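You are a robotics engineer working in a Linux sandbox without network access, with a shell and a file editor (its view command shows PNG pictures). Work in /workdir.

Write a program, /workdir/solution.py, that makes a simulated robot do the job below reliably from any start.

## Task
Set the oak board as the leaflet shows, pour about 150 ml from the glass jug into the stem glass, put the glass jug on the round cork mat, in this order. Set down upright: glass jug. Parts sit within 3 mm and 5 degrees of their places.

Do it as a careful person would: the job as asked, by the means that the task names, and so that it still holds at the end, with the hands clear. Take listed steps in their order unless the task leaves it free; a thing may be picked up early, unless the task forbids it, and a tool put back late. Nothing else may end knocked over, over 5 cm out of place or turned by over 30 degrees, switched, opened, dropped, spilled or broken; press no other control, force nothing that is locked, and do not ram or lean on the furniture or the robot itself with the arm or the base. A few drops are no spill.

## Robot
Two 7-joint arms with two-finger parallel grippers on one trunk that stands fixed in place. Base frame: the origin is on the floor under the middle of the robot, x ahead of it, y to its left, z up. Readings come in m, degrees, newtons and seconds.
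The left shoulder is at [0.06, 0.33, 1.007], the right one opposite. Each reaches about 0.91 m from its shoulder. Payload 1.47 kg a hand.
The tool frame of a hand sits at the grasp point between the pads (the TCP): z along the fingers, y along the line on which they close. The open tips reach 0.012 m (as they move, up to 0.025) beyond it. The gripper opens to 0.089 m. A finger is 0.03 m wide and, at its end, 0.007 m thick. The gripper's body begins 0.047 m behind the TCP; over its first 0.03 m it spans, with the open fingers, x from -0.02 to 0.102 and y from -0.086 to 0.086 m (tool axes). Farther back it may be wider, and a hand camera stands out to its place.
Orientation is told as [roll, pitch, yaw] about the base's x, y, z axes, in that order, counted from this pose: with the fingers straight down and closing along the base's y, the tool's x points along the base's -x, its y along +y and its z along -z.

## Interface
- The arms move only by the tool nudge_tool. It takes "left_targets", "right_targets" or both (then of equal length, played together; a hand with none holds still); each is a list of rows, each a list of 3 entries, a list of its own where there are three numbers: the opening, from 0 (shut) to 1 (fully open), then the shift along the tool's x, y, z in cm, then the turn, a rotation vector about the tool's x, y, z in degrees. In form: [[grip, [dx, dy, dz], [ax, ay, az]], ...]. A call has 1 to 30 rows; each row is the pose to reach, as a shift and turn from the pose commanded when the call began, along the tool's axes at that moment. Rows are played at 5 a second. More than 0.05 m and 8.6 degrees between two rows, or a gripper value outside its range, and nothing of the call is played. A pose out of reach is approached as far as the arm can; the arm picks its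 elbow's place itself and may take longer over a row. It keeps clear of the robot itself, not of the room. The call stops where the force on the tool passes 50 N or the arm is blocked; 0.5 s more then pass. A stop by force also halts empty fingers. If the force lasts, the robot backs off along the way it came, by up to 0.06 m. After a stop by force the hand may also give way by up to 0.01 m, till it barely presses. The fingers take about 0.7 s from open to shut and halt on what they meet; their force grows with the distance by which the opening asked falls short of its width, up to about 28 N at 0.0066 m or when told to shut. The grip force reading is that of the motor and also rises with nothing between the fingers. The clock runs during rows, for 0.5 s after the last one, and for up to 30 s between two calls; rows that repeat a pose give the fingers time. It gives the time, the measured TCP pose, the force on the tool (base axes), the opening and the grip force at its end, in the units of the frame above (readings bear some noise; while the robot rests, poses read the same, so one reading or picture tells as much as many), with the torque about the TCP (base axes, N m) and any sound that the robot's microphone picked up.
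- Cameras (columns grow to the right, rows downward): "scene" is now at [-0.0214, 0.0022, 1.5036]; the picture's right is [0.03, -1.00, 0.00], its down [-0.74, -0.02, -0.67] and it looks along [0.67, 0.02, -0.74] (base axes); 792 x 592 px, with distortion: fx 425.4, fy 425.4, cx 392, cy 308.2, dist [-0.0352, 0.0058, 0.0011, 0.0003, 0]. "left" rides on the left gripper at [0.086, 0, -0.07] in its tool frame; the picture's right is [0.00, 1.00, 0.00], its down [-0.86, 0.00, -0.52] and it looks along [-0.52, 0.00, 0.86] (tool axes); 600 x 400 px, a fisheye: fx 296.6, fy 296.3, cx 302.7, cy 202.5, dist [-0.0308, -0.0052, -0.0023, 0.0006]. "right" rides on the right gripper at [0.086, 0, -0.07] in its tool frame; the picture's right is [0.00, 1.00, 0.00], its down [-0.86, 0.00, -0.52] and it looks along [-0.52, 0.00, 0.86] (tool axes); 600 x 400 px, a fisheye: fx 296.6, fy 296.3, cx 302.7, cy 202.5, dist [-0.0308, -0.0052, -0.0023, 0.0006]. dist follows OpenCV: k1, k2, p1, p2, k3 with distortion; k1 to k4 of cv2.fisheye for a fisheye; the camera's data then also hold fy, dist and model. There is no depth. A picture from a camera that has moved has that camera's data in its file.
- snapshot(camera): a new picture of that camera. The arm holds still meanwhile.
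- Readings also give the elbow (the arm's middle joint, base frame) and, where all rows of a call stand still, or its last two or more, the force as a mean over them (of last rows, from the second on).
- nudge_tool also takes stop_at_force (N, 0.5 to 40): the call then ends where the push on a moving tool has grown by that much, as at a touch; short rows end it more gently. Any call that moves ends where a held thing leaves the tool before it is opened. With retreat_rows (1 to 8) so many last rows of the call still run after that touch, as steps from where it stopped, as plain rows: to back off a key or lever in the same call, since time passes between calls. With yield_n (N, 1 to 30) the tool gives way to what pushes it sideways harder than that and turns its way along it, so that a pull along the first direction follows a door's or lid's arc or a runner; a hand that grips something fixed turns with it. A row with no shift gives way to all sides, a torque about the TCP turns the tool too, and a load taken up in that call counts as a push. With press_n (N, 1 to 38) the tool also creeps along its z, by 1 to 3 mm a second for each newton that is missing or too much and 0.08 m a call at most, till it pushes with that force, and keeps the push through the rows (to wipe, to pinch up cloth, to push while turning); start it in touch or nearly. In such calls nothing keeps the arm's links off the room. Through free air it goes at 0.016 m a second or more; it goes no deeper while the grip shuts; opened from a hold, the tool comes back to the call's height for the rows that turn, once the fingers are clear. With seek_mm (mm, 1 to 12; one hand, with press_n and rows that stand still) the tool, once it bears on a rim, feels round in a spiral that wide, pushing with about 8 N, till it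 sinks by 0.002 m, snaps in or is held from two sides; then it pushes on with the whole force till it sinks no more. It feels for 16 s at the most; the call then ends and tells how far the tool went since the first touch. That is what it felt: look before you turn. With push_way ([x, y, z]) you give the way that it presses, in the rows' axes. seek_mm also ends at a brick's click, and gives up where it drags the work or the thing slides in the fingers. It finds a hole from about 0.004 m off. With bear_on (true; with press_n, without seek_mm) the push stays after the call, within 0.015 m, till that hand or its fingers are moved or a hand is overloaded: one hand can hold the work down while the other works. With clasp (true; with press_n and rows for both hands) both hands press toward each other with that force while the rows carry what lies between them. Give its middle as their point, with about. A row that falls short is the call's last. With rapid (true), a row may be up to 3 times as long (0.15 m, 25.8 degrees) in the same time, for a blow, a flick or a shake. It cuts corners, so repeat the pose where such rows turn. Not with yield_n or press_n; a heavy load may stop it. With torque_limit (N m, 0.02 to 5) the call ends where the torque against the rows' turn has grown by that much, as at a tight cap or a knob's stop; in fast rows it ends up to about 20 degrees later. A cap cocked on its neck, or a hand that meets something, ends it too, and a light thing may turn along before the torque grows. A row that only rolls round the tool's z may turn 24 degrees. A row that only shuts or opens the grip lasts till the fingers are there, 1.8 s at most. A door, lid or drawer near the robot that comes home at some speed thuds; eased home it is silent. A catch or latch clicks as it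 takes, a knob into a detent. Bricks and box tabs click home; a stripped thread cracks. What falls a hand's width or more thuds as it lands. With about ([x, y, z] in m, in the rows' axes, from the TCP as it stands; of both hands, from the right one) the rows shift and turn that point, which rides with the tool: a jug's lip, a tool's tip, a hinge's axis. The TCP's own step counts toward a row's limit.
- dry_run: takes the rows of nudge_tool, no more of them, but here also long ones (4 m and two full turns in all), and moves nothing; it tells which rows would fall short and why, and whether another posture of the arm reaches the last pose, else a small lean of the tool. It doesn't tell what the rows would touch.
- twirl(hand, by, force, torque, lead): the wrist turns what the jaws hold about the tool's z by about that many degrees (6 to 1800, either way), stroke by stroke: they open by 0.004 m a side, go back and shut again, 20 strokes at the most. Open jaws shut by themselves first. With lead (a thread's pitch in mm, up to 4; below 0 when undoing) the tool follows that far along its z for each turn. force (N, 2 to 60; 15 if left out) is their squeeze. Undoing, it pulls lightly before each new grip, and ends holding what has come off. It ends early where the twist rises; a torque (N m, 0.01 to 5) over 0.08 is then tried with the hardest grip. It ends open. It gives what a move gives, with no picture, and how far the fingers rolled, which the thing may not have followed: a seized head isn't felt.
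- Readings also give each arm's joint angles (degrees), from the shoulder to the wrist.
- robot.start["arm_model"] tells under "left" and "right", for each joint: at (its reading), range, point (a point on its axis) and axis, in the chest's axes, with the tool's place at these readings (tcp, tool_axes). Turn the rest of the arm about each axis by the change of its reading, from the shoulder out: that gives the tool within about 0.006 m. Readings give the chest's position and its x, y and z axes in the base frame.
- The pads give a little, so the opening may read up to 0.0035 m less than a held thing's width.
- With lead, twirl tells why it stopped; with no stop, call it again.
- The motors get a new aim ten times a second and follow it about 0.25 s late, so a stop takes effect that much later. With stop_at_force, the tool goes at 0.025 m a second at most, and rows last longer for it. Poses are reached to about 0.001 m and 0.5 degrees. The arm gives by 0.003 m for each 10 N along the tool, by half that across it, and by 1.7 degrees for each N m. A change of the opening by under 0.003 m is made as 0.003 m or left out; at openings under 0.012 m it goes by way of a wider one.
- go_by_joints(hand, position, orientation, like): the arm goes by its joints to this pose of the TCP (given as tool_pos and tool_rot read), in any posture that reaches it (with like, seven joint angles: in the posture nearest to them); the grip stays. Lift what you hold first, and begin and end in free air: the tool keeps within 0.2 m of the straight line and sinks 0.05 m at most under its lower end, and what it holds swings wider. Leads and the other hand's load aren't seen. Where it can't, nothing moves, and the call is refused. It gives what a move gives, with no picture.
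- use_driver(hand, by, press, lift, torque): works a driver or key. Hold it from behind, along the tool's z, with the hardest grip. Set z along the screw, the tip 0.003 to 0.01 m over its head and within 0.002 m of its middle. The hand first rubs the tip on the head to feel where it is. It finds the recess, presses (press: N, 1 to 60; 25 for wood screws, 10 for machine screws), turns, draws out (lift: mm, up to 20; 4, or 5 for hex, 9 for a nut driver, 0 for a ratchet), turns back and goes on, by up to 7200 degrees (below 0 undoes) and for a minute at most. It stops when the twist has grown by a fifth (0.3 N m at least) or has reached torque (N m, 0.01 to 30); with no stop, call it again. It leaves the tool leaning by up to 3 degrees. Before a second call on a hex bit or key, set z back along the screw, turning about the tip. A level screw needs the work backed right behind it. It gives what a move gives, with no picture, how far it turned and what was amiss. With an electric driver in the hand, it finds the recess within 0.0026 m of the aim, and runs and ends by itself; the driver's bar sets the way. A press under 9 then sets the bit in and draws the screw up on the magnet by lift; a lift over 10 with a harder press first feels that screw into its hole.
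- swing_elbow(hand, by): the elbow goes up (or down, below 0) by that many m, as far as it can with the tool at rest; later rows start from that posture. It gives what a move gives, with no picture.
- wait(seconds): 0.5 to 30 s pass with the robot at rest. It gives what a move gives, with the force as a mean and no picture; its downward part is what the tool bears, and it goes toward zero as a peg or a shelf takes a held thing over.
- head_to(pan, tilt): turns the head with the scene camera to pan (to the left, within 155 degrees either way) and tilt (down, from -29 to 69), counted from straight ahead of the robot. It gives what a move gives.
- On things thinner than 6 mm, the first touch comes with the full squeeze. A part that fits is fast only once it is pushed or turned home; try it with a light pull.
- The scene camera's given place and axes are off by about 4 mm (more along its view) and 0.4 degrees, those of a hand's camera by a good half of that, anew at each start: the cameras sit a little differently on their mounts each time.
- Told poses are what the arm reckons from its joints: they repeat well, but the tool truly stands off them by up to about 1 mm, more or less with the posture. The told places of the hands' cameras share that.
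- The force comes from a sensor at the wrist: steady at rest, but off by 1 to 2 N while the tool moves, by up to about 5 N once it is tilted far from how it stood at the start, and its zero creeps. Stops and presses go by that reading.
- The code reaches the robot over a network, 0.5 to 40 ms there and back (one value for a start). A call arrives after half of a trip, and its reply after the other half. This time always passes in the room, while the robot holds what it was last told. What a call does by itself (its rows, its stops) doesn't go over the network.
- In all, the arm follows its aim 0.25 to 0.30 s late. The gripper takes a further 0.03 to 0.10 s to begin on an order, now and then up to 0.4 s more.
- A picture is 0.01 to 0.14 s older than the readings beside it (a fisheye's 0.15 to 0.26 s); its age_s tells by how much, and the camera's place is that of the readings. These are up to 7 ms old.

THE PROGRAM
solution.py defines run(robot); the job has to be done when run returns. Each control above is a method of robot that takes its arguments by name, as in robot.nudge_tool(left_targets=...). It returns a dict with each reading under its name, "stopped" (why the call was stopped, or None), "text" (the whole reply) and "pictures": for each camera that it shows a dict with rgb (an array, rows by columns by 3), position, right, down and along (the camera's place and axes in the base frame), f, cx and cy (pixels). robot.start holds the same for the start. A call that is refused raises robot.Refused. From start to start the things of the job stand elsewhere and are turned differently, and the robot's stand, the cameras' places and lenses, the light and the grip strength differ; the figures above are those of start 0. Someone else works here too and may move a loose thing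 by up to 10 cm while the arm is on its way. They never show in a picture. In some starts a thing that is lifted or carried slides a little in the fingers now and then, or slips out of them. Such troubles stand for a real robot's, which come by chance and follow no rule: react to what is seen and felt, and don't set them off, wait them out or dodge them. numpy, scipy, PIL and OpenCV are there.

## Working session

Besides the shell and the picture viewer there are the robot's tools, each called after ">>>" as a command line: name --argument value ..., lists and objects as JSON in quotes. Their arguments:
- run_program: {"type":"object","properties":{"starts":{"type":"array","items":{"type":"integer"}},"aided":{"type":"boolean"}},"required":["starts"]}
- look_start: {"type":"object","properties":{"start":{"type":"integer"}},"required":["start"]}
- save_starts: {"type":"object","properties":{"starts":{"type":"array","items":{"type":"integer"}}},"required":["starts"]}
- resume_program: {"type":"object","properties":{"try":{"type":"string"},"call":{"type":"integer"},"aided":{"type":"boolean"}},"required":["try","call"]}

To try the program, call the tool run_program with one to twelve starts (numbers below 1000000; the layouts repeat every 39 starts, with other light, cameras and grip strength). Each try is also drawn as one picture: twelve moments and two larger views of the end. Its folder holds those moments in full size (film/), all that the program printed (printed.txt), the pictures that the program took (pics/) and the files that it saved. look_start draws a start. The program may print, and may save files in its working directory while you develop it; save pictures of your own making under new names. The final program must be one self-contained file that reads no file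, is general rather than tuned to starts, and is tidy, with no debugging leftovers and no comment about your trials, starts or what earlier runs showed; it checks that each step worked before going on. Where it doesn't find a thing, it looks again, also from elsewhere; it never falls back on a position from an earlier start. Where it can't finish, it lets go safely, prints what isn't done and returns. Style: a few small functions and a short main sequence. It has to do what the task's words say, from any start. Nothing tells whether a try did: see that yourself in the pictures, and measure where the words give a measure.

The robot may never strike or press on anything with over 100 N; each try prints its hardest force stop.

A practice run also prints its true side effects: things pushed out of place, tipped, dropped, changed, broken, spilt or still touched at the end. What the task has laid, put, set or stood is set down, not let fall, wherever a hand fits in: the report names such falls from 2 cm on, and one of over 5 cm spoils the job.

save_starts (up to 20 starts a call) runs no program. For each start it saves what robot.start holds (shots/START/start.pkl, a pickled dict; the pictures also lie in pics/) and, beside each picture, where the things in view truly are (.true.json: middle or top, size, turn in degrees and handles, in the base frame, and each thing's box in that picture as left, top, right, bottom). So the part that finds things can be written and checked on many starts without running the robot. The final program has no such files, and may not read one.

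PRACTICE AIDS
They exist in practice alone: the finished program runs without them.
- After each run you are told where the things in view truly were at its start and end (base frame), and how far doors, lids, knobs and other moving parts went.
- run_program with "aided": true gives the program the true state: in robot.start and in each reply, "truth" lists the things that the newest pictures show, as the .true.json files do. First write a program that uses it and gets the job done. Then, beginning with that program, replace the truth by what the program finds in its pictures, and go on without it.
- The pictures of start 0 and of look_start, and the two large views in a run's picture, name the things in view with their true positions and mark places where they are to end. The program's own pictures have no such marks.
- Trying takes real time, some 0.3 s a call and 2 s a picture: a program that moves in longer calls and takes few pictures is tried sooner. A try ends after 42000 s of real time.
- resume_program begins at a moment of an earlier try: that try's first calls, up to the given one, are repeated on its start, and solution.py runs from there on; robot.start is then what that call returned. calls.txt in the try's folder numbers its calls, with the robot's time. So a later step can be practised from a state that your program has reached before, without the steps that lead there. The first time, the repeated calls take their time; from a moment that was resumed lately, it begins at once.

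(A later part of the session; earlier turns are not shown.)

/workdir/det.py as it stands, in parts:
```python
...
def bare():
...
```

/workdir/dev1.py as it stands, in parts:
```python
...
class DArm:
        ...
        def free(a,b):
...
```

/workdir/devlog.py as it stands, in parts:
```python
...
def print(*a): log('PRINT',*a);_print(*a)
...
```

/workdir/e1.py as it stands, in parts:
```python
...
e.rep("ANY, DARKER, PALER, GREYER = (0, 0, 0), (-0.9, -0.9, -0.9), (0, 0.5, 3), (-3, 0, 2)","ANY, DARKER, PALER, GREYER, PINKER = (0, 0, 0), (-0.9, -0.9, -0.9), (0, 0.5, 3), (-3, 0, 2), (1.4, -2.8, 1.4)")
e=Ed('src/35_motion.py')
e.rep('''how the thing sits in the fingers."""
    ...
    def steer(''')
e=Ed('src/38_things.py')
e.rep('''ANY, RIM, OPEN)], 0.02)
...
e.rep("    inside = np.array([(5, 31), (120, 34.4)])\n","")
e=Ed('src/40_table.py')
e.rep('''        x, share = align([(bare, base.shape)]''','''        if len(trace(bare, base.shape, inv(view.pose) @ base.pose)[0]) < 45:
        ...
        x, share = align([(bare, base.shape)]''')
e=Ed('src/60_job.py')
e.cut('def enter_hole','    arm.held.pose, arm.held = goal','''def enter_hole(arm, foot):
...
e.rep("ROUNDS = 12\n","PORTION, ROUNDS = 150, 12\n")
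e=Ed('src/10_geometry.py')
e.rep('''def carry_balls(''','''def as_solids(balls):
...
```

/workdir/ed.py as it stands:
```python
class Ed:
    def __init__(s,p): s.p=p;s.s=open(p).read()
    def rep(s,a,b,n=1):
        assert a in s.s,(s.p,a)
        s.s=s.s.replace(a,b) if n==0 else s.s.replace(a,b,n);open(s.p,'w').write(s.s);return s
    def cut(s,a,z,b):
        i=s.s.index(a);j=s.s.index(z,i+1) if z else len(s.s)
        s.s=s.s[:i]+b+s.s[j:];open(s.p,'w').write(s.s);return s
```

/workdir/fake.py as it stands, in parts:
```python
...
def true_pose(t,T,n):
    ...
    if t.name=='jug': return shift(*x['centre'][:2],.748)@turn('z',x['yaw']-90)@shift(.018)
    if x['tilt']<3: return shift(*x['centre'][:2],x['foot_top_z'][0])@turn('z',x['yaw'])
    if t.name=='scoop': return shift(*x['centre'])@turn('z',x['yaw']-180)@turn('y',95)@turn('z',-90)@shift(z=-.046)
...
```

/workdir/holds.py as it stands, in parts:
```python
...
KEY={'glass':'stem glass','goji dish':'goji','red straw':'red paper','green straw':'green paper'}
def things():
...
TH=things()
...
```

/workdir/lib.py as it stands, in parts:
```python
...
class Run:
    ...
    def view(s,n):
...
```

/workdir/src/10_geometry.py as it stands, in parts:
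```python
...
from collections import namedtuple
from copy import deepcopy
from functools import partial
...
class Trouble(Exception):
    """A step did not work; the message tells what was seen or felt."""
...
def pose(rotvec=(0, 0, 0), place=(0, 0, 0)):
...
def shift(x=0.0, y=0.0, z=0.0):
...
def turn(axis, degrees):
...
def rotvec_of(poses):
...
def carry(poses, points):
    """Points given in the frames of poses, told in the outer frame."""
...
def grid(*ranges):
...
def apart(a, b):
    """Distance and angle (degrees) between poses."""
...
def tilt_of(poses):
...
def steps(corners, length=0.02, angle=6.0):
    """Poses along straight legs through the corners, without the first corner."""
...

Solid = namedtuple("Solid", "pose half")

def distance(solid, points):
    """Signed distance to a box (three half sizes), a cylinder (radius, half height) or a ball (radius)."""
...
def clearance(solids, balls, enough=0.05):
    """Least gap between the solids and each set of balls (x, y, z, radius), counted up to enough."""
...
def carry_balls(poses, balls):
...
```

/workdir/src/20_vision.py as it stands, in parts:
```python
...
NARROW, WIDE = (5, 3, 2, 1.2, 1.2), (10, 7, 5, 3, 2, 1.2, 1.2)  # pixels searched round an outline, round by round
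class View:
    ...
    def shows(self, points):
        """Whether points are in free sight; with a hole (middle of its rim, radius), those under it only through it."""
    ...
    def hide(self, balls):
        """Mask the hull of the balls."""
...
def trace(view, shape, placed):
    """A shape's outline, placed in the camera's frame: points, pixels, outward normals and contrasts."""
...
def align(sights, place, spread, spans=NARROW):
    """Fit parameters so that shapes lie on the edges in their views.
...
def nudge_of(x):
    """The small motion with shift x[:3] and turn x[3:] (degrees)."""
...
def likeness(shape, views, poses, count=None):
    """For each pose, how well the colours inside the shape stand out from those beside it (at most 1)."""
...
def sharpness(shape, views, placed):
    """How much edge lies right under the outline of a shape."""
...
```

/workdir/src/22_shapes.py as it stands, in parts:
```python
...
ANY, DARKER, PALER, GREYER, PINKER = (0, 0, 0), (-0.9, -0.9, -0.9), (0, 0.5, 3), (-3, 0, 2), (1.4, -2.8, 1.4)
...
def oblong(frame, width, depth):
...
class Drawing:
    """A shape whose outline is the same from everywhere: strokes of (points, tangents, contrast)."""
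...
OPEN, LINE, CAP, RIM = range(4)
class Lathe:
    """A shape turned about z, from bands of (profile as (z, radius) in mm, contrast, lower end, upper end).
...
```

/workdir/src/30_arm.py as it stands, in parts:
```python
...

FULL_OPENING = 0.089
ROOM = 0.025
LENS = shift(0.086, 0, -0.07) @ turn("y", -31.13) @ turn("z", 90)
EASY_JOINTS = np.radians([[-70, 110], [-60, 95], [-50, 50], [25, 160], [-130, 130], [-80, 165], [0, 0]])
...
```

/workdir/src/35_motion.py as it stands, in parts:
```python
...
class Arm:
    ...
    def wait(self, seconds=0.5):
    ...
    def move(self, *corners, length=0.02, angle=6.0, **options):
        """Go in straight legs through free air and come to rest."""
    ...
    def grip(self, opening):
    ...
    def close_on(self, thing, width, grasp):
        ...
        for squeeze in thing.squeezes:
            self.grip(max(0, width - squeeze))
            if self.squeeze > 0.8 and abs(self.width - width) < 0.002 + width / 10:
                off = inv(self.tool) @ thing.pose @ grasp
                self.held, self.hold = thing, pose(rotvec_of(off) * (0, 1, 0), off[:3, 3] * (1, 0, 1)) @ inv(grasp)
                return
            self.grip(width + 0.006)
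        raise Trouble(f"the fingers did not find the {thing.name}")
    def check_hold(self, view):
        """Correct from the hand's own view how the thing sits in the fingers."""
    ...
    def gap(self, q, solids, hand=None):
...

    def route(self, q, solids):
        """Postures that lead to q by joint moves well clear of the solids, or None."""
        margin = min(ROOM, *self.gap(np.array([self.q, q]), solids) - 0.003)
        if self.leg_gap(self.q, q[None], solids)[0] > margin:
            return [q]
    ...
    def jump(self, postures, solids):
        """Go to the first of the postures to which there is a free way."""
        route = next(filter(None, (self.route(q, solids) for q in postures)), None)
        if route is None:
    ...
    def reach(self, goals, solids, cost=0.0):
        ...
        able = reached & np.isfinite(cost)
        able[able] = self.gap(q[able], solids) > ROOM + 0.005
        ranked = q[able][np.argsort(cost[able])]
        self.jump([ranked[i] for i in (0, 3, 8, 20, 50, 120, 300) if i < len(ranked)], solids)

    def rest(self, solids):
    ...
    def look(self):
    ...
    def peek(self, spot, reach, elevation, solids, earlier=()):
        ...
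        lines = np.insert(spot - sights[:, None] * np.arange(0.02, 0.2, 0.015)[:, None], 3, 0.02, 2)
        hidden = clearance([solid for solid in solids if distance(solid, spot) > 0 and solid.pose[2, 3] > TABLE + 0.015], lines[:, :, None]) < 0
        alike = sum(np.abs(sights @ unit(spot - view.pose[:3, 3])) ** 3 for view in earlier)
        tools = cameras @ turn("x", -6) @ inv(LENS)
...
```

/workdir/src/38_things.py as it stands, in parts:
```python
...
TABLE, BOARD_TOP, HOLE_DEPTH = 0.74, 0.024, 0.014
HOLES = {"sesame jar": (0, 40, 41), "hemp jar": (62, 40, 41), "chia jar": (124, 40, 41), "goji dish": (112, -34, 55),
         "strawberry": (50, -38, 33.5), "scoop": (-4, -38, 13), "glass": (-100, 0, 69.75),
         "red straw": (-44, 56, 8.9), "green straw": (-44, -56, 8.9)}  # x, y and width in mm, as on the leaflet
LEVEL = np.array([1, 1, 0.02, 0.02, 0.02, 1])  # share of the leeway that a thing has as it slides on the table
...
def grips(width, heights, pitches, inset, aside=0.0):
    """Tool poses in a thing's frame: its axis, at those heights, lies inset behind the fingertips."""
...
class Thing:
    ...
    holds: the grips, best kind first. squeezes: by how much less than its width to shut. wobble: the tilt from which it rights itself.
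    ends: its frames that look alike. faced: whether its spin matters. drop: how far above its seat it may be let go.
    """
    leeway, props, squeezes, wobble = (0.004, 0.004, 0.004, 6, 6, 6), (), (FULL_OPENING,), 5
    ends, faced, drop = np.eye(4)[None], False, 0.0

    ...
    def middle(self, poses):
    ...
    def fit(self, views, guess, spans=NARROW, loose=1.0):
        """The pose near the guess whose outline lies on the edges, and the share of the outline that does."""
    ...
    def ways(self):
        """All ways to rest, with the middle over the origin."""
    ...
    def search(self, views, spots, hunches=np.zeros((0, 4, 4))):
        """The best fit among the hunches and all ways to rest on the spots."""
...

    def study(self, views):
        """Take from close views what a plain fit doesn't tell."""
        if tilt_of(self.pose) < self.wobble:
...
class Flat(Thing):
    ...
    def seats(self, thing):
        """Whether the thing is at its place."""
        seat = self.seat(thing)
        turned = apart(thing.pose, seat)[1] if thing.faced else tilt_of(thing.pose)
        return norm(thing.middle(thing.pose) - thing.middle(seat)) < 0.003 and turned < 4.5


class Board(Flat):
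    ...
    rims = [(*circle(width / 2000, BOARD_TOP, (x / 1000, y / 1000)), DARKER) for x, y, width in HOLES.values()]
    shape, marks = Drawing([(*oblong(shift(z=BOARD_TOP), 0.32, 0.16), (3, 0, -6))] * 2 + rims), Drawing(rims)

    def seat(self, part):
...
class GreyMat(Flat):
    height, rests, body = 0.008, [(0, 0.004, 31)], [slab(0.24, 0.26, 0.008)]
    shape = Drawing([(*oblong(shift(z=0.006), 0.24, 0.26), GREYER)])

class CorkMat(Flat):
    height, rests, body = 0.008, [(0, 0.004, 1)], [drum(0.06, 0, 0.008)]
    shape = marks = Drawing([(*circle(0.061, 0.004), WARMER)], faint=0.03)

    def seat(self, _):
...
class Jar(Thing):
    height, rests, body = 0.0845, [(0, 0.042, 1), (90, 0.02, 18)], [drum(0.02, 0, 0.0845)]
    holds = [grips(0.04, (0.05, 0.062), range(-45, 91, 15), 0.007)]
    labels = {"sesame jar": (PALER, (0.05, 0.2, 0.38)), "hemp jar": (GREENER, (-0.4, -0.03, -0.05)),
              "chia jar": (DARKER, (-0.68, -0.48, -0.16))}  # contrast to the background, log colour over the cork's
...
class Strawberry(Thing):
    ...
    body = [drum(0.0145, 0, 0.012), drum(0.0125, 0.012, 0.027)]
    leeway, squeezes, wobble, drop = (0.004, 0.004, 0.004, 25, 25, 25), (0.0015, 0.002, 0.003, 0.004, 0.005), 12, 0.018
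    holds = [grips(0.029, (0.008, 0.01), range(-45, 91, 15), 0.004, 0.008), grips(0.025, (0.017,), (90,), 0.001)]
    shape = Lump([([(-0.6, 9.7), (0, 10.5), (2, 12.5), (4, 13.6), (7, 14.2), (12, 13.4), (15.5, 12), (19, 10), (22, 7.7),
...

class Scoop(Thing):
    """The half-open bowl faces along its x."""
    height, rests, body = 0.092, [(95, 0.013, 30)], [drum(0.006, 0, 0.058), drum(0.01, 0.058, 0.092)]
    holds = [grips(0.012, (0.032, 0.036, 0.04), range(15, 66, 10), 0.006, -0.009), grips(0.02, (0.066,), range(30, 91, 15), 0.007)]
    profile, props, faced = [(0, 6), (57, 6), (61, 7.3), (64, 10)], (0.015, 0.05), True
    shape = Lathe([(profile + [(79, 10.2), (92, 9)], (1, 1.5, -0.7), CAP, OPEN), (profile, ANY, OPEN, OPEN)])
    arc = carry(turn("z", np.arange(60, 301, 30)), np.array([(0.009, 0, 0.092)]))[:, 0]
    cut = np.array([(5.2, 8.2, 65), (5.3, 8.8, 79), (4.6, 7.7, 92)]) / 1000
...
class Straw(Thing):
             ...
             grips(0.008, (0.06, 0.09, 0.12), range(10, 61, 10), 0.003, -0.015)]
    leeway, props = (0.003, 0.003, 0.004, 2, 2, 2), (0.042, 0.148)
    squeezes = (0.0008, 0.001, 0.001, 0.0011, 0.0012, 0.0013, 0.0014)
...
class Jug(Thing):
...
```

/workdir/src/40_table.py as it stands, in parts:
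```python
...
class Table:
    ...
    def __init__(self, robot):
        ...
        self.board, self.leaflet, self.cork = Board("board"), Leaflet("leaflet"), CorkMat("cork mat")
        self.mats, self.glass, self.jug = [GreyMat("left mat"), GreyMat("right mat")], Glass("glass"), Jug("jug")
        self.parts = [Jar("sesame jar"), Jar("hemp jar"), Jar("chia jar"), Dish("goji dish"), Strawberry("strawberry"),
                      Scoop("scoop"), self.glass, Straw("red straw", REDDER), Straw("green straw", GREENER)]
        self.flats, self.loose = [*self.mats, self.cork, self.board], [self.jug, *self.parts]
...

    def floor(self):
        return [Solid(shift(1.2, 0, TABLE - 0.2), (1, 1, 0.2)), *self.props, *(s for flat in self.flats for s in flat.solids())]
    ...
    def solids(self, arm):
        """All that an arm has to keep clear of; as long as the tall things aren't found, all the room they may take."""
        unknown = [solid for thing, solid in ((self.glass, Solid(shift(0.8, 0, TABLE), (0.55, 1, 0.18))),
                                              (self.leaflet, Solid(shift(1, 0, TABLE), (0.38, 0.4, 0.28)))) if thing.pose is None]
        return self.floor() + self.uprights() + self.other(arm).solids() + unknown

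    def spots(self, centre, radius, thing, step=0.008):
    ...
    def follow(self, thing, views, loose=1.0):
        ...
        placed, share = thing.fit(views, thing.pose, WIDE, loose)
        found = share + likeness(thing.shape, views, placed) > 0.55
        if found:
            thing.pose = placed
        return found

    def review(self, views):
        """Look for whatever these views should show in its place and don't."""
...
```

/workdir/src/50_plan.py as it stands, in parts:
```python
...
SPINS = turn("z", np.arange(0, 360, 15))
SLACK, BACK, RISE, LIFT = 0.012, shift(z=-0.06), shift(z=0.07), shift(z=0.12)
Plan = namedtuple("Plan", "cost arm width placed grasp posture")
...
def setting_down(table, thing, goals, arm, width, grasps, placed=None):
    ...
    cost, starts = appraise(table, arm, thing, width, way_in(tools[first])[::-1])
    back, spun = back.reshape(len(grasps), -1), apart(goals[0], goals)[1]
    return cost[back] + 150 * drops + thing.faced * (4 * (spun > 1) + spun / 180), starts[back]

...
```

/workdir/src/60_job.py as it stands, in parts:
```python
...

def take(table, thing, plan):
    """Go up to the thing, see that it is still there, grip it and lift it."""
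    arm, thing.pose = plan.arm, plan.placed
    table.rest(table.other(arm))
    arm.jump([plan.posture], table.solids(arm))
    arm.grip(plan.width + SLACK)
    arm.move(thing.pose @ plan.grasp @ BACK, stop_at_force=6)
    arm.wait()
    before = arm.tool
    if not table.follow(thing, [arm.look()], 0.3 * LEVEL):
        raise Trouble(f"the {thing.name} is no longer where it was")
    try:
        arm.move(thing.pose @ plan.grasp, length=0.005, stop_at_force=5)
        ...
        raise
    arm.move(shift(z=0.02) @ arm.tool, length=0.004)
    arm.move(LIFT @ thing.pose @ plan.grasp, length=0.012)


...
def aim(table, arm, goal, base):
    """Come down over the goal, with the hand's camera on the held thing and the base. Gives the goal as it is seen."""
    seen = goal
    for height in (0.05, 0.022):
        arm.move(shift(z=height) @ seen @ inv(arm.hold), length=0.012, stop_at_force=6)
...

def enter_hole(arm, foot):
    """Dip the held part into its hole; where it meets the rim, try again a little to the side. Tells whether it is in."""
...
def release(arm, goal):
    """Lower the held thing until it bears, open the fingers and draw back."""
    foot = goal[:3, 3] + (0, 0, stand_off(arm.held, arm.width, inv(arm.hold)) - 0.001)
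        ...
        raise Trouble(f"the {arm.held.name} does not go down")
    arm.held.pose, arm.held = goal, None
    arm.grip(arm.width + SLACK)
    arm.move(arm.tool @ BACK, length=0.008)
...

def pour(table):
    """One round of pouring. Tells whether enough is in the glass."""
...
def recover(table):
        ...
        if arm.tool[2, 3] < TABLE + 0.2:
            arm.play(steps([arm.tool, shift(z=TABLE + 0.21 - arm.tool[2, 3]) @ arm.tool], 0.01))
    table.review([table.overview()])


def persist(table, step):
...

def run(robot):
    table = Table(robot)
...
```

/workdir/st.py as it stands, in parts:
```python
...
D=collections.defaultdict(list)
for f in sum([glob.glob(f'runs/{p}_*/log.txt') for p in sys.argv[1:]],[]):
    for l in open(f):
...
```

View /workdir/v/a.png

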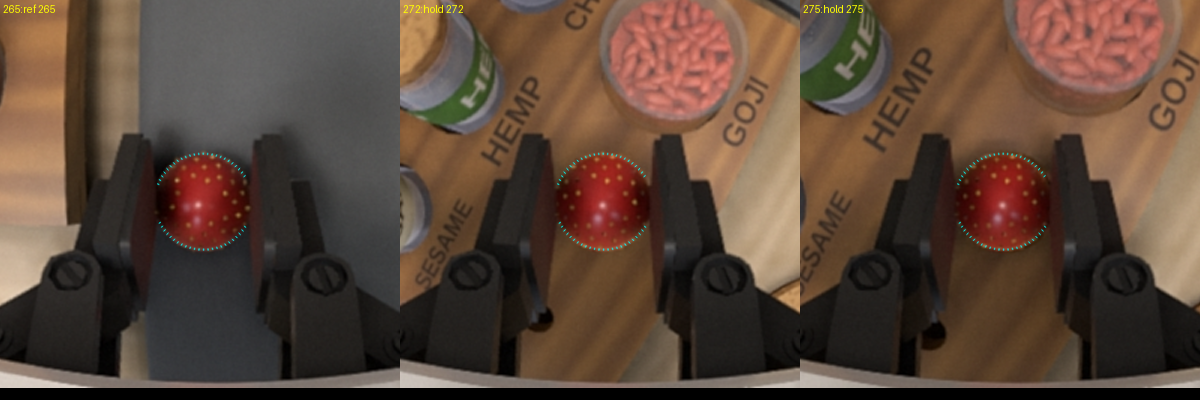

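```bash
cd /workdir && awk '$1>=420 && $1<=431' runs/024_start16/calls.txt | cut -c1-200; python3 show.py 024_start16 x1.3 423:scoop 442:scoop 511:scoop
```

```text
420 719.5 s nudge_tool
421 723.3 s nudge_tool
422 724.3 s wait
423 724.3 s snapshot
424 727.9 s nudge_tool
425 729.3 s nudge_tool
426 730.5 s nudge_tool
427 732.2 s nudge_tool
428 735.8 s nudge_tool
429 737.4 s go_by_joints
430 738.4 s wait
431 738.4 s snapshot
```

View /workdir/v/a.png

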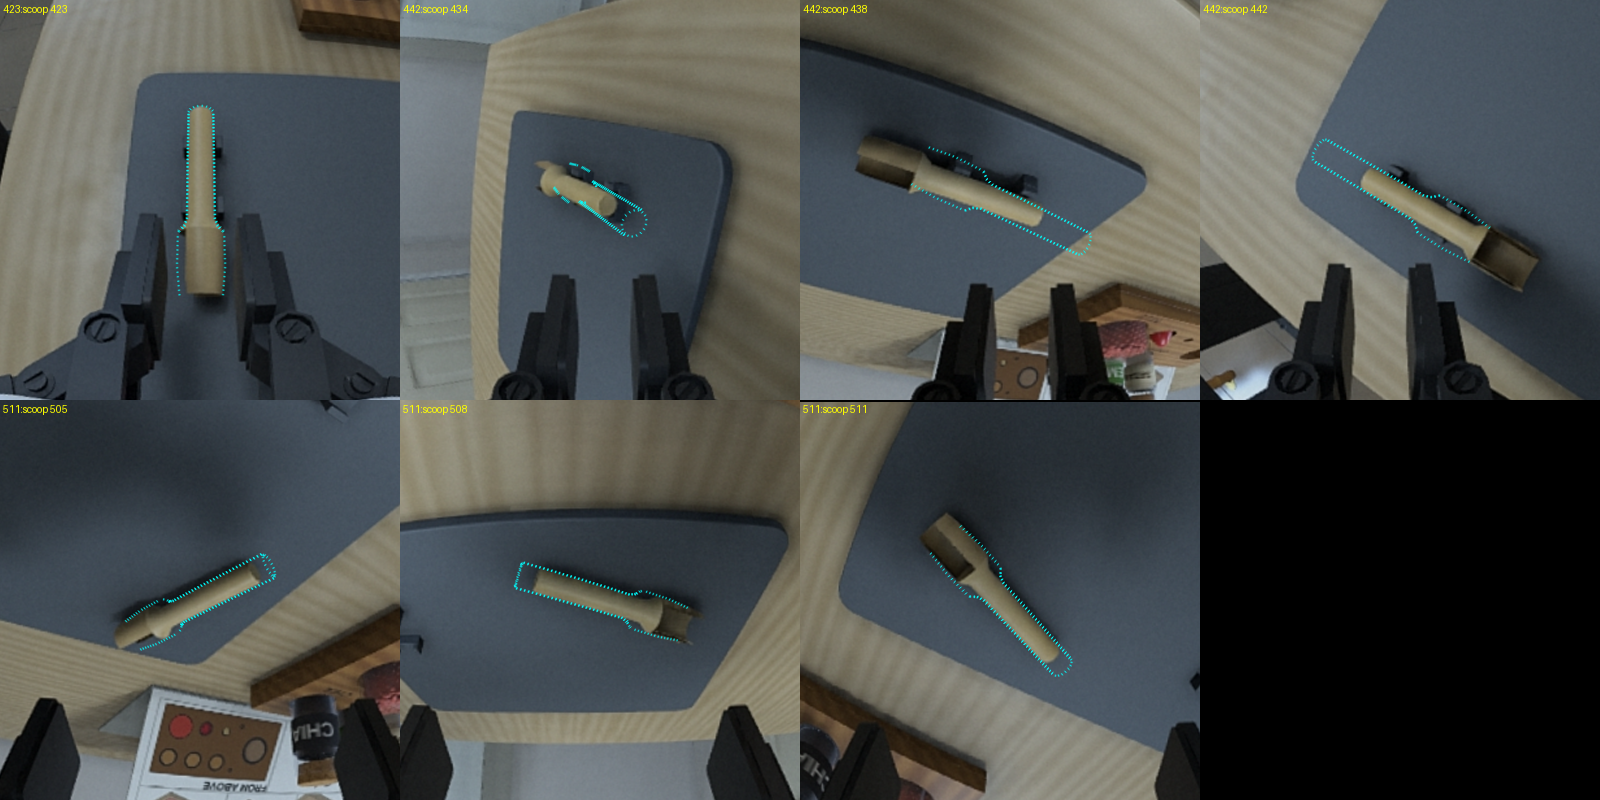

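```bash
cd /workdir
python3 - <<'E'
from ed import Ed
e=Ed('src/38_things.py')
e.rep('''    leeway, squeezes, wobble, drop = (0.004, 0.004, 0.004, 25, 25, 25), (0.0015, 0.002, 0.003, 0.004, 0.005), 12, 0.018
''','''    leeway, squeezes = (0.004, 0.004, 0.004, 25, 25, 25), np.arange(0.0005, 0.0031, 0.0005)
    wobble, drop, play, plain = 20, 0.018, 0.004, 0.42
''')
e.cut('''    def study(self, views):
        """It is nearly round''','class Scoop','''    def search(self, views, *where):
        """It is nearly round, so every way that it may lie is fitted."""
        centre = (super().search(views, *where)[0] @ shift(z=0.011))[:3, 3]
        guesses = pose(rotvec_of(self.ways()), centre) @ shift(z=-0.011)
        return max((self.fit(views, guess) for guess in guesses), key=lambda fit: sharpness(self.shape, views, fit[0]))


''')
e.rep('''grips(0.02, (0.066,), range(30, 91, 15), 0.007)]
    profile, props, faced = [(0, 6), (57, 6), (61, 7.3), (64, 10)], (0.015, 0.05), True
    shape = Lathe([(profile + [(79, 10.2), (92, 9)], (1, 1.5, -0.7), CAP, OPEN), (profile, ANY, OPEN, OPEN)])
''','''
             grips(0.012, (0.03, 0.04), range(15, 66, 10), 0.004, -0.015)]
    props, plain = (0.015, 0.05), 0.47
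    shape = Lathe([([(0, 6), (57, 6), (61, 7.3), (64, 10), (79, 10.2), (92, 9)], (1, 1.5, -0.7), CAP, OPEN)])
    shape.sides[:, 3:] = shape.rings[:, 8:] = ANY  # its colour helps to find it on a mat, but not against the board
''').rep('0.006, -0.009), \n','0.006, -0.009),\n')
e.rep('''    ends: its frames that look alike. faced: whether its spin matters. drop: how far above its seat it may be let go.
''','''    ends: its frames that look alike. drop: how far above its seat it may be let go. play: how far from its seat it may show.
    plain: the share of its outline that shows at the least in close views.
''').rep("ends, faced, drop = np.eye(4)[None], False, 0.0","ends, drop, play, plain = np.eye(4)[None], 0.0, 0.003, 0.3")
e.rep('''        seat = self.seat(thing)
        turned = apart(thing.pose, seat)[1] if thing.faced else tilt_of(thing.pose)
        return norm(thing.middle(thing.pose) - thing.middle(seat)) < 0.003 and turned < 4.5
''','''        return norm(thing.middle(thing.pose) - thing.middle(self.seat(thing))) < thing.play and tilt_of(thing.pose) < 4.5

    def hole(self, thing):
        """The middle of the rim and the radius of the hole that takes the thing, if there is one."""
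        if thing.name in HOLES:
            return self.seat(thing)[:3, 3] + (0, 0, HOLE_DEPTH), HOLES[thing.name][2] / 2000
''')
e.rep("shape, marks = Drawing([(*oblong(shift(z=BOARD_TOP), 0.32, 0.16), (3, 0, -6))] * 2 + rims), Drawing(rims)","shape = Drawing([(*oblong(shift(z=BOARD_TOP), 0.32, 0.16), (3, 0, -6))] * 2 + rims)")
e.rep("shape = marks = Drawing","shape = Drawing")
E
cat > q.py <<'E'
from holds import *
import collections
from multiprocessing import Pool
def one(d):
    out=[];R=Run(d.split('/')[1]);rng=np.random.default_rng(0)
    for n,nm,P,vs in R.fits:
        nm=nm.replace('close ','')
        if nm in TH and len(vs) in(1,3):
            th=TH[nm];V=[R.view(v[0]) for v in vs]
            for v,w in zip(V,vs): v.pose=w[1]
            x=[x for x in V[-1].truth if KEY.get(nm,nm.split()[0]) in x['name']]
            if not x or norm(th.middle(P)-x[0]['centre'])>(.022 if nm=='jug' else .004): continue
            inh=abs(P[2,3]-.75)<.0015 and tilt_of(P)<20 and abs(x[0]['foot_top_z'][0]-.75)<.0012
            if inh and nm in HOLES:
                for v in V: v.hole=(np.r_[P[:2,3],.764],HOLES[nm][2]/2000)
            lo=0.3*LEVEL if len(V)==1 else 1.
            Q,s=th.fit(V,P,WIDE,lo);out.append((nm,len(V),1,s,likeness(th.shape,V,Q),d[5:],n))
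            for v in V: v.hole=None
            for i in range(3):
                a=rng.uniform(0,6.3);G=shift(*rng.uniform(.02,.08)*np.array([np.cos(a),np.sin(a)]))@P
                Q,s=th.fit(V,G,WIDE,lo)
                if norm(th.middle(Q)-th.middle(P))>.006: out.append((nm,len(V),0,s,likeness(th.shape,V,Q),d[5:],n))
    return out
O=sum(Pool(2).map(one,sum([glob.glob(f'runs/{p}_*') for p in('018','022','023','024')],[])),[])
D=collections.defaultdict(list)
for o in O: D[o[:3]].append(o[3:5])
for k in sorted(D):
    a=np.array(D[k]);o=np.argsort(a[:,0]*(1 if k[2] else -1))[:4]
    print(k[0],k[1],'TRUE ' if k[2] else 'false',len(a),' '.join('%.2f/%.2f'%tuple(x) for x in a[o]))
E
OMP_NUM_THREADS=1 python3 q.py
```

```text
chia jar 1 false 48 0.22/0.16 0.21/0.28 0.14/0.37 0.13/0.27
chia jar 1 TRUE  16 0.50/0.32 0.52/0.64 0.52/0.33 0.53/0.49
chia jar 3 false 90 0.22/0.02 0.22/0.50 0.21/0.19 0.18/0.32
chia jar 3 TRUE  30 0.41/0.63 0.46/0.54 0.47/0.53 0.47/0.59
glass 1 false 12 0.32/-0.01 0.24/-0.08 0.22/0.19 0.22/-0.00
glass 1 TRUE  4 0.43/0.17 0.52/0.35 0.52/0.40 0.53/0.40
glass 3 false 21 0.32/0.23 0.27/0.06 0.25/0.03 0.25/0.03
glass 3 TRUE  7 0.54/0.42 0.55/0.50 0.57/0.48 0.58/0.52
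goji dish 1 false 42 0.34/0.42 0.31/0.36 0.25/0.03 0.25/0.01
goji dish 1 TRUE  14 0.50/0.60 0.50/0.67 0.53/0.66 0.54/0.44
goji dish 3 false 102 0.30/0.15 0.29/0.16 0.28/0.19 0.27/0.06
goji dish 3 TRUE  34 0.47/0.18 0.47/0.52 0.48/0.27 0.49/0.37
hemp jar 1 false 81 0.14/-0.05 0.14/-0.12 0.11/0.04 0.11/0.16
hemp jar 1 TRUE  27 0.34/0.62 0.35/0.33 0.35/0.62 0.35/0.62
hemp jar 3 false 144 0.41/0.46 0.34/0.51 0.15/0.06 0.14/-0.06
hemp jar 3 TRUE  48 0.30/0.54 0.30/0.54 0.30/0.54 0.34/0.65
jug 1 false 12 0.14/0.36 0.06/-0.02 0.06/-0.04 0.03/-0.10
jug 1 TRUE  4 0.61/0.37 0.63/0.42 0.65/0.46 0.68/0.53
jug 3 false 54 0.33/0.46 0.33/0.30 0.31/0.36 0.23/0.32
jug 3 TRUE  21 0.47/0.46 0.53/0.55 0.53/0.55 0.59/0.59
scoop 1 false 36 0.58/0.52 0.54/0.55 0.53/0.49 0.52/0.54
scoop 1 TRUE  12 0.53/0.49 0.74/0.57 0.75/0.40 0.75/0.56
scoop 3 false 129 0.55/0.54 0.48/0.56 0.44/0.55 0.40/-0.24
scoop 3 TRUE  43 0.61/-0.48 0.63/-0.22 0.64/0.65 0.66/-0.57
sesame jar 1 false 57 0.15/-0.33 0.15/0.21 0.14/0.15 0.13/0.23
sesame jar 1 TRUE  19 0.35/0.65 0.37/0.29 0.38/0.29 0.39/0.28
sesame jar 3 false 126 0.32/0.29 0.32/0.30 0.29/0.05 0.28/0.04
sesame jar 3 TRUE  42 0.31/0.40 0.35/0.48 0.36/0.34 0.36/0.36
strawberry 1 false 42 0.04/0.01 0.02/0.08 0.02/0.03 0.01/0.00
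strawberry 1 TRUE  14 0.50/0.41 0.62/0.57 0.62/0.49 0.68/0.51
strawberry 3 false 168 0.13/0.16 0.12/0.14 0.11/0.16 0.10/0.11
strawberry 3 TRUE  56 0.26/0.37 0.27/0.25 0.28/0.34 0.29/0.36
```

```bash
cd /workdir && grep -n "plain\|faced" src/*.py | cut -c1-140 && cat fake.py
```

```text
src/20_vision.py:125:        faced = shape.facing(poses, view.pose[:3, 3])
src/20_vision.py:126:        a, b = (view.project(carry(faced, points)) for points in (inside, outside))
src/20_vision.py:129:            free &= view.shows(carry(faced, inside))
src/38_things.py:34:    plain: the share of its outline that shows at the least in close views.
src/38_things.py:37:    ends, drop, play, plain = np.eye(4)[None], 0.0, 0.003, 0.3
src/38_things.py:86:        """Take from close views what a plain fit doesn't tell."""
src/38_things.py:173:    wobble, drop, play, plain = 20, 0.018, 0.004, 0.42
src/38_things.py:190:    props, plain = (0.015, 0.05), 0.47
src/50_plan.py:69:    return cost[back] + 150 * drops + thing.faced * (4 * (spun > 1) + spun / 180), starts[back]
"""kinematic stand-in for the robot: catches code errors and tests the planner (perception is stubbed with the truth)"""
import pickle,json,sys,os,time
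def truth_of(s):
    T={}
    for c in ('scene','left','right'):
        for x in json.load(open(f'/workdir/shots/{s}/pics/000_{c}.true.json'))['things']: T[x['name']]=x
    return T
class Fake:
    class Refused(Exception): pass
    def __init__(s,n):
        s.start=pickle.load(open(f'/workdir/shots/{n}/start.pkl','rb'));s.t=0;s.pics=0
        s.ch={k:Chain(s.start,k) for k in ('left','right')};s.q={k:np.radians(s.start[k+'_joint angles']) for k in s.ch};s.w={k:.089 for k in s.ch};s.bw={k:0 for k in s.ch}
    def reply(s):
        r=dict(time=s.t,stopped=None,text='',pictures=s.start['pictures'])
        for k,c in s.ch.items():
            T=c.forward(s.q[k])[0]
            r.update({k+'_tool_pos':T[:3,3],k+'_tool_rot':Rotation.from_matrix((T@turn('y',180))[:3,:3]).as_euler('xyz',degrees=True),k+'_joint angles':np.degrees(s.q[k]),k+'_width':s.w[k],k+'_force':[0,0,0],k+'_finger_force':5*(s.w[k]<=s.bw[k]),k+'_mean force':[0,0,0]})
        return r
    def wait(s,seconds): s.t+=seconds;return s.reply()
    def head_to(s,**k): return s.reply()
    def snapshot(s,camera): s.pics+=1;return s.reply()
    def go_by_joints(s,hand,position,orientation,like): s.t+=1+np.abs(np.radians(like)-s.q[hand]).max();s.q[hand]=np.radians(like);return s.reply()
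    def nudge_tool(s,left_targets=None,right_targets=None,**o):
        k,rows=('left',left_targets) if left_targets else ('right',right_targets);c=s.ch[k];T=c.forward(s.q[k])[0];last=T
        assert len(rows)<=30
        for g,d,a in rows:
            G=T@pose(np.radians(a),np.array(d)/100);far,wide=apart(last,G);assert far<=.05 and wide<=8.6 and 0<=g<=1;last=G
            s.q[k]=c.solve(s.q[k],G,4)[0];s.w[k]=max(g*.089,s.bw[k])
        s.t+=.5+.2*len(rows);return s.reply()
def true_pose(t,T,n):
    key={'glass':'stem glass','board':'oak','red straw':'red paper','green straw':'green paper'}.get(t.name,t.name.split()[0])
    b=T['oak board']['centre']
    if t.name=='leaflet': return shift(b[0]+.115,b[1]-.03,.74)@turn('z',-90)
    if t.name=='left mat': g=T['stem glass'];return shift(*g['centre'][:2],.74)@turn('z',g['yaw'])@shift(-.06,-.06)
    if t.name=='right mat': g=T['wooden seed scoop'];return shift(*g['centre'][:2],.74)@turn('z',g['yaw'])@shift(-.028,-.09)
    x=[x for k,x in T.items() if key in k][0]
    if 'top' in x: return shift(*x['top'][:2],.74)
    if t.name=='jug': return shift(*x['centre'][:2],.748)@turn('z',x['yaw']-90)@shift(.018)
    if x['tilt']<3: return shift(*x['centre'][:2],x['foot_top_z'][0])@turn('z',x['yaw'])
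    if t.name=='scoop': return shift(*x['centre'])@turn('z',x['yaw']-180)@turn('y',95)@turn('z',-90)@shift(z=-.046)
    return shift(*x['centre'])@turn('z',x['yaw']+SIGN)@turn('y',x['tilt'])@shift(z=-t.height/2)
SIGN=-90
def stub(n):
    T=truth_of(n);G=globals()
    G['align']=lambda sights,place,spread,spans=0:(np.zeros(len(spread)),0.9)
    Thing.search=lambda t,v,sp,h=0:(true_pose(t,T,n) if t.pose is None else t.pose,0.9)
    for c in (Thing,Straw,Jar,Jug,Scoop,Strawberry): c.fit=lambda t,v,g,spans=0,loose=1:(g,0.9);c.score=lambda t,v,p:np.full(p.shape[:-2],0.9);c.study=lambda t,v:None
    def flip(t,v): t.pose=max(t.pose@t.ends,key=lambda p:p[2,2])
    Straw.study=flip
    co=Arm.close_on
    def close_on(a,t,w,g): a.robot.bw[a.side]=w-.0005;co(a,t,w,g)
    Arm.close_on=close_on
    gr=Arm.grip
    def grip(a,o):
        if o>a.robot.bw[a.side]+.008: a.robot.bw[a.side]=0
        gr(a,o)
    Arm.grip=grip
    class V:
        def __init__(s,p): s.pose=np.eye(4)
        def hide(s,b): pass
    G['View']=V;G['likeness']=lambda sh,v,p,c=None:np.zeros(p.shape[:-2])
    G['trace']=lambda *a:[np.zeros((99,3))]*4;Glass.filling=lambda g,v,n=[0]:n.append(0) or 12*len(n)
```

```bash
cd /workdir && python3 - <<'E'
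from ed import Ed
e=Ed('src/10_geometry.py')
e.rep('Solid = namedtuple("Solid", "pose half")','Solid = namedtuple("Solid", "pose half soft", defaults=[False])  # a soft one is only kept out of where that can be done')
e=Ed('src/38_things.py')
e.rep("0.0, 0.003, 0.3\n","0.0, 0.003, 0.37\n").rep("(0.015, 0.05), 0.47","(0.015, 0.05), 0.5").rep("wobble, drop, play, plain = 20, 0.018, 0.004, 0.42","wobble, drop, play = 20, 0.018, 0.004")
e.rep("    holds = [grips(0.04, (0.05, 0.062), range(-45, 91, 15), 0.007)]\n","    holds, plain = [grips(0.04, (0.05, 0.062), range(-45, 91, 15), 0.007)], 0.25\n")
e.rep("leeway, props = (0.003, 0.003, 0.004, 2, 2, 2), (0.042, 0.148)","leeway, props, plain = (0.003, 0.003, 0.004, 2, 2, 2), (0.042, 0.148), 0.3")
e=Ed('src/35_motion.py')
e.rep('''            self.grip(max(0, width - squeeze))
            if self.squeeze > 0.8 and''','''            self.grip(max(0, width - squeeze))
            self.wait()
            if self.squeeze > 0.45 and''').rep("self.grip(width + 0.006)","self.grip(max(width, self.width) + SLACK)")
e.rep('''    def route(self, q, solids):
        """Postures that lead to q by joint moves well clear of the solids, or None."""
        margin = min(ROOM, *self.gap(np.array([self.q, q]), solids) - 0.003)
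''','''    def route(self, q, solids, wary):
        """Postures that lead to q by joint moves well clear of the solids (if wary, of the soft ones too), or None."""
        ends = np.array([self.q, q])
        balls = self.balls(ends)
        solids = [solid for solid in solids if not solid.soft or wary and clearance([solid], balls).min() > ROOM]
        margin = min(ROOM, *self.gap(ends, solids) - 0.003)
''').rep("(self.route(q, solids) for q in postures)","(self.route(q, solids, wary) for q in postures for wary in (True, False))")
e.rep('''        able[able] = self.gap(q[able], solids) > ROOM + 0.005
        ranked = q[able][np.argsort(cost[able])]
''','''        able[able] = self.gap(q[able], [solid for solid in solids if not solid.soft]) > ROOM + 0.005
        ranked = q[able][np.argsort(cost[able] + 3 * (self.gap(q[able], solids) < ROOM + 0.005))]
''')
e.rep('''        hidden = clearance([solid for solid in solids if distance(solid, spot) > 0 and solid.pose[2, 3] > TABLE + 0.015], lines[:, :, None]) < 0
''','''        tall = [solid for solid in solids if not solid.soft and distance(solid, spot) > 0 and solid.pose[2, 3] > TABLE + 0.015]
        hidden = clearance(tall, lines[:, :, None]) < 0
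''')
Ed('src/30_arm.py').rep("FULL_OPENING = 0.089\nROOM = 0.025\n","FULL_OPENING, SLACK, ROOM = 0.089, 0.012, 0.025  # slack: by how much the fingers open beyond a thing; room: kept on the way\n")
e=Ed('src/40_table.py')
e.rep('''        """All that an arm has to keep clear of; as long as the tall things aren't found, all the room they may take."""
''','''        """All that an arm has to keep clear of. Tall things that aren't found yet count with all the room they may take,
        and things that stand loose get a wide berth."""
''').rep('''        return self.floor() + self.uprights() + self.other(arm).solids() + unknown
''','''        berths = [Solid(pose(place=middle), (0.1, middle[2] - TABLE - 0.018), True)
                  for middle in (thing.middle(thing.pose) for thing in self.standing())]
        return self.floor() + self.uprights() + self.other(arm).solids() + unknown + berths
''')
e.rep('''    def floor(self):''','''    def standing(self):
        """The loose things that are neither held nor in the board."""
        return [thing for thing in self.loose if thing.pose is not None and not self.holder(thing)
                and (thing is self.jug or not self.board.seats(thing))]

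    def floor(self):''')
e.rep("found = share + likeness(thing.shape, views, placed) > 0.55\n        if found:\n            thing.pose = placed\n        return found","if share > thing.plain:\n            thing.pose = placed\n        return share > thing.plain")
e.cut('    def review(self, views):',None,'''    def bare(self, view, thing):
        """The view without what the other loose things may hide of this one."""
        view = copy(view)
        view.free = view.free.copy()
        for other in self.loose:
            arm = self.holder(other)
            if other is not thing and other.pose is not None:
                view.hide(carry_balls(arm.tool @ arm.hold if arm else other.pose, other.balls()))
        return view

    def missing(self, views):
        """What these views should show in its place and don't."""
        def marks(thing):
            for view in (self.bare(view, thing) for view in views):
                if view.shows(carry(thing.pose, thing.shape.probes[1])).mean() > 0.8:
                    yield likeness(thing.shape, [view], thing.pose @ shift(*grid(*[(-0.003, 0, 0.003)] * 3))).max()
        return [thing for thing in self.standing() if max(marks(thing), default=1) < 0.15]

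    def review(self, views):
        for thing in self.missing(views):
            self.seek(thing)

    def anchor(self, views, base):
        """By how much the base shows off its place in views from one side: what corrects their cameras, undone."""
        sights = [(self.bare(view, base), base.shape) for view in views]
        if sum(len(trace(view, shape, inv(view.pose) @ base.pose)[0]) for view, shape in sights) < 45:
            return np.eye(4)
        x, share = align(sights, lambda x, view, _: inv(view.pose) @ base.pose @ nudge_of(x),
                         (0.002, 0.002, 0.001, 0.15, 0.15, 0.4), WIDE)
        if share < 0.2 or norm(x[:3]) > 0.007:
            self.seek(base)
            raise Trouble(f"the {base.name} was not seen in its place")
        return base.pose @ nudge_of(x) @ inv(base.pose)

    def inspect(self, thing, base=None):
        """Look closely at a thing; near its place on the base, at how it stands to that."""
        for _ in range(3):
            views = self.look_round(thing.middle(thing.pose), 0.14 + thing.height / 2, (35, 35, 65))
            near = base and apart(thing.pose, base.seat(thing))[0] < 0.02
            for view in views if near else ():
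                view.pose, view.hole = inv(self.anchor([view], base)) @ view.pose, base.hole(thing)
            seen = self.follow(thing, views)
            if seen and near or self.find(thing, views, thing.middle(thing.pose), 0.05) or seen:
                thing.study(views)
                return self.review(views)
            self.seek(thing)
        raise Trouble(f"the {thing.name} does not show in close views")
''')
Ed('src/10_geometry.py').rep("from copy import deepcopy","from copy import copy")
e=Ed('src/50_plan.py')
e.rep("SLACK, BACK, RISE, LIFT = 0.012, shift","BACK, RISE, LIFT = shift")
e.rep('''    back, spun = back.reshape(len(grasps), -1), apart(goals[0], goals)[1]
    return cost[back] + 150 * drops + thing.faced * (4 * (spun > 1) + spun / 180), starts[back]''','''    back = back.reshape(len(grasps), -1)
    return cost[back] + 150 * drops, starts[back]''')
e=Ed('src/60_job.py')
e.cut('    seen = goal\n','def enter_hole','''    seen, views = goal, []
    for height in (0.11, 0.06, 0.022):
        arm.move(shift(z=height) @ seen @ inv(arm.hold), length=0.012, stop_at_force=6)
        arm.wait()
        views.append(arm.look())
        arm.check_hold(views[-1])
        seen = table.anchor(views, base) @ goal if base else goal
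    return seen


''')
e.rep('''    before = arm.tool
    if not table.follow(thing, [arm.look()], 0.3 * LEVEL):
        raise Trouble(f"the {thing.name} is no longer where it was")
''','''    before, views = arm.tool, [arm.look()]
    if not table.follow(thing, views, 0.3 * LEVEL) or table.missing(views):
        raise Trouble(f"the {thing.name} or something near it is no longer where it was")
''')
e.rep('''    arm.move(shift(z=0.02) @ arm.tool, length=0.004)
    arm.move(LIFT @ thing.pose @ plan.grasp, length=0.012)
''','''

def take(table, thing, plan):
    seize(table, thing, plan)
    plan.arm.move(shift(z=0.02) @ plan.arm.tool, length=0.004)
    plan.arm.move(LIFT @ thing.pose @ plan.grasp, length=0.012)
''').rep('''def take(table, thing, plan):
    """Go up to the thing, see that it is still there, grip it and lift it."""''','''def seize(table, thing, plan):
    """Go up to the thing, see that it is still there, and grip it."""''')
e.rep('''    arm.held.pose, arm.held = goal, None
    arm.grip(arm.width + SLACK)''','''    let_go(arm, goal)


def let_go(arm, placed):
    """Open the fingers and draw back."""
    arm.held.pose, arm.held = placed, None
    arm.grip(arm.width + SLACK)''').rep('"""Lower the held thing until it bears, open the fingers and draw back."""','"""Lower the held thing until it bears, and let go."""')
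e.rep('''def pour(table):''','''def face(table, scoop):
    """One round of setting the scoop and turning it in its hole, from above, until it opens to the front."""
    if not put(table, scoop, table.board):
        return False
    wrong = np.degrees(rotvec_of(inv(scoop.pose) @ table.board.seat(scoop))[2])
    if abs(wrong) < 3:
        return True
    plan, spun = plan_twist(table, scoop, wrong)
    seize(table, scoop, plan)
    plan.arm.move(*(scoop.pose @ spun @ inv(scoop.pose) @ plan.arm.tool))
    let_go(plan.arm, scoop.pose @ spun[-1])


def pour(table):''')
e.rep('''            arm.play(steps([arm.tool, shift(z=TABLE + 0.21 - arm.tool[2, 3]) @ arm.tool], 0.01))
''','''            arm.play(steps([arm.tool, shift(z=TABLE + 0.21 - arm.tool[2, 3]) @ arm.tool], 0.01))
        if not arm.held and arm.opening < FULL_OPENING:
            arm.grip(FULL_OPENING)
''')
e.cut('def run(robot):',None,'''def clear_hands(table):
    """Set down whatever is still held, and take the arms out of the way."""
    for arm in table.arms:
        if arm.held:
            put_aside(table, arm)
    table.rest()
    return True


def run(robot):
    table = Table(robot)
    job = {"find everything": table.survey,
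           **{f"set the {part.name}": partial(put, table, part, table.board) for part in table.parts},
           "pour 150 ml": partial(pour, table),
           "put the jug on the cork mat": partial(put, table, table.jug, table.cork)}
    job["set the scoop"] = partial(face, table, table.scoop)
    while job and persist(table, next(iter(job.values()))):
        del job[next(iter(job))]
    persist(table, partial(clear_hands, table))
    print("Not done: " + ", ".join(job) if job else "Done.")
''')
e=Ed('src/40_table.py')
e.rep('''        self.mats, self.glass, self.jug = [GreyMat("left mat"), GreyMat("right mat")], Glass("glass"), Jug("jug")
''','''        self.mats = [GreyMat("left mat"), GreyMat("right mat")]
        self.scoop, self.glass, self.jug = Scoop("scoop"), Glass("glass"), Jug("jug")
''').rep('Scoop("scoop"), self.glass, Straw','self.scoop, self.glass, Straw')
with open('src/50_plan.py','a') as f: f.write('''

def plan_twist(table, scoop, angle):
    """How to take the standing scoop from above to turn it by the angle, or by half of it; and the steps of that turn."""
    width, grasps = scoop.top.width, turn("z", (-15, 0, 15))[:, None] @ scoop.top.tools
    grasps, near = grasps.reshape(-1, 4, 4), table.nearest(scoop.pose[:3, 3])
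    for part, arm in product((1, 0.5), (near, table.other(near))):
        spun = turn("z", np.linspace(0, part * angle, 2 + int(abs(angle) / 5)))
        tools = scoop.pose @ spun[:, None] @ grasps
        cost, starts = appraise(table, arm, scoop, width, np.concatenate([way_in(tools[0])[:-4], tools, way_in(tools[-1])[-5::-1]]))
        i = np.argmin(cost)
        if np.isfinite(cost[i]):
            return Plan(cost[i], arm, width, scoop.pose, grasps[i], starts[i]), spun
    raise Trouble("no way to turn the scoop")
''')
e=Ed('src/38_things.py')
e.rep("    props, plain = (0.015, 0.05), 0.5\n","    props, plain, top = (0.015, 0.05), 0.5, grips(0.0204, (0.086,), (90,), 0.008)\n")
E
cat > q.py <<'E'
from holds import *
import collections
from multiprocessing import Pool
def one(d):
    out=[];R=Run(d.split('/')[1]);rng=np.random.default_rng(0);t=Table.__new__(Table);t.arms=[];T=things();t.loose=list(T.values())
    G=collections.defaultdict(dict)
    for nm,P,ns in R.L.get('review',[]): G[tuple(ns)][nm]=P
    stand=sorted((f[0],f[1]) for f in R.fits if f[1] in T and len(f[3])==1)
    for ns,Ps in G.items():
        for nm in T: T[nm].pose=Ps.get(nm)
        sets=[ns]+[(n,) for n,_ in stand if 0<n-ns[-1]<10]
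        for ns in sets:
          V=[R.view(n) for n in ns]
          for nm,th in T.items():
            if th.pose is None or (nm in HOLES and distance(Solid(Ps['board'],(.16,.08,.1)),th.pose[:3,3])<0): continue
            x=[x for v in V[::-1] for x in v.truth if KEY.get(nm,nm.split()[0]) in x['name']]
            ok=bool(x) and norm(th.middle(th.pose)-x[0]['centre'])<(.025 if nm=='jug' else .008)
            B=[t.bare(v,th) for v in V]
            a=rng.uniform(0,6.3)
            for real,P in ((1 if ok else 2,th.pose),(0,shift(*.07*np.array([np.cos(a),np.sin(a)]))@th.pose)):
                m=[likeness(th.shape,[v],P@shift(*grid(*[(-.003,0,.003)]*3))).max() for v in B if v.shows(carry(P,th.shape.probes[1])).mean()>.8]
                if m: out.append((nm,real,max(m),d[14:],ns[-1]))
    return out
O=sum(Pool(2).map(one,glob.glob('runs/024_*')),[])
D=collections.defaultdict(list)
for o in O: D[o[:2]].append(o[2:])
for k in sorted(D):
    a=sorted(D[k]);v=np.array([x[0] for x in a])
    print(k,len(a),np.round(np.percentile(v,(50,80,95)),2) if k[1]!=1 else ' '.join('%.2f@%s:%d'%x for x in a[:4]))
E
OMP_NUM_THREADS=1 python3 q.py
```

```text
('chia jar', 0) 55 [0.15 0.24 0.36]
('chia jar', 1) 68 -0.08@2:154 -0.02@1:181 0.03@8:209 0.06@0:160
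('chia jar', 2) 1 [-0.04 -0.04 -0.04]
('glass', 0) 111 [0.03 0.1  0.21]
('glass', 1) 120 0.02@15:240 0.03@2:148 0.05@3:168 0.06@0:154
('glass', 2) 2 [-0.07 -0.02  0.01]
('goji dish', 0) 77 [0.01 0.05 0.26]
('goji dish', 1) 100 0.26@16:79 0.41@22:187 0.41@15:41 0.43@2:45
('green straw', 0) 66 [0.02 0.2  0.29]
('green straw', 1) 105 0.12@15:35 0.13@5:151 0.14@1:280 0.16@15:142
('hemp jar', 0) 40 [0.09 0.21 0.33]
('hemp jar', 1) 50 -0.10@8:159 -0.09@22:100 -0.09@31:101 0.25@16:38
('jug', 0) 112 [-0.04  0.06  0.19]
('jug', 1) 121 0.14@8:152 0.29@1:478 0.29@15:189 0.30@32:148
('red straw', 0) 100 [0.01 0.07 0.2 ]
('red straw', 1) 103 0.13@15:189 0.14@1:174 0.17@1:280 0.17@31:39
('scoop', 0) 215 [0.03 0.24 0.35]
('scoop', 1) 211 0.24@31:348 0.29@32:191 0.29@32:38 0.29@31:376
('scoop', 2) 16 [0.13 0.5  0.58]
('sesame jar', 0) 16 [0.13 0.23 0.34]
('sesame jar', 1) 26 0.22@10:45 0.23@0:46 0.24@1:75 0.28@5:44
('strawberry', 0) 110 [0.   0.01 0.03]
('strawberry', 1) 128 0.28@22:82 0.29@8:254 0.30@32:246 0.31@8:203
('strawberry', 2) 6 [0.08 0.29 0.49]
```

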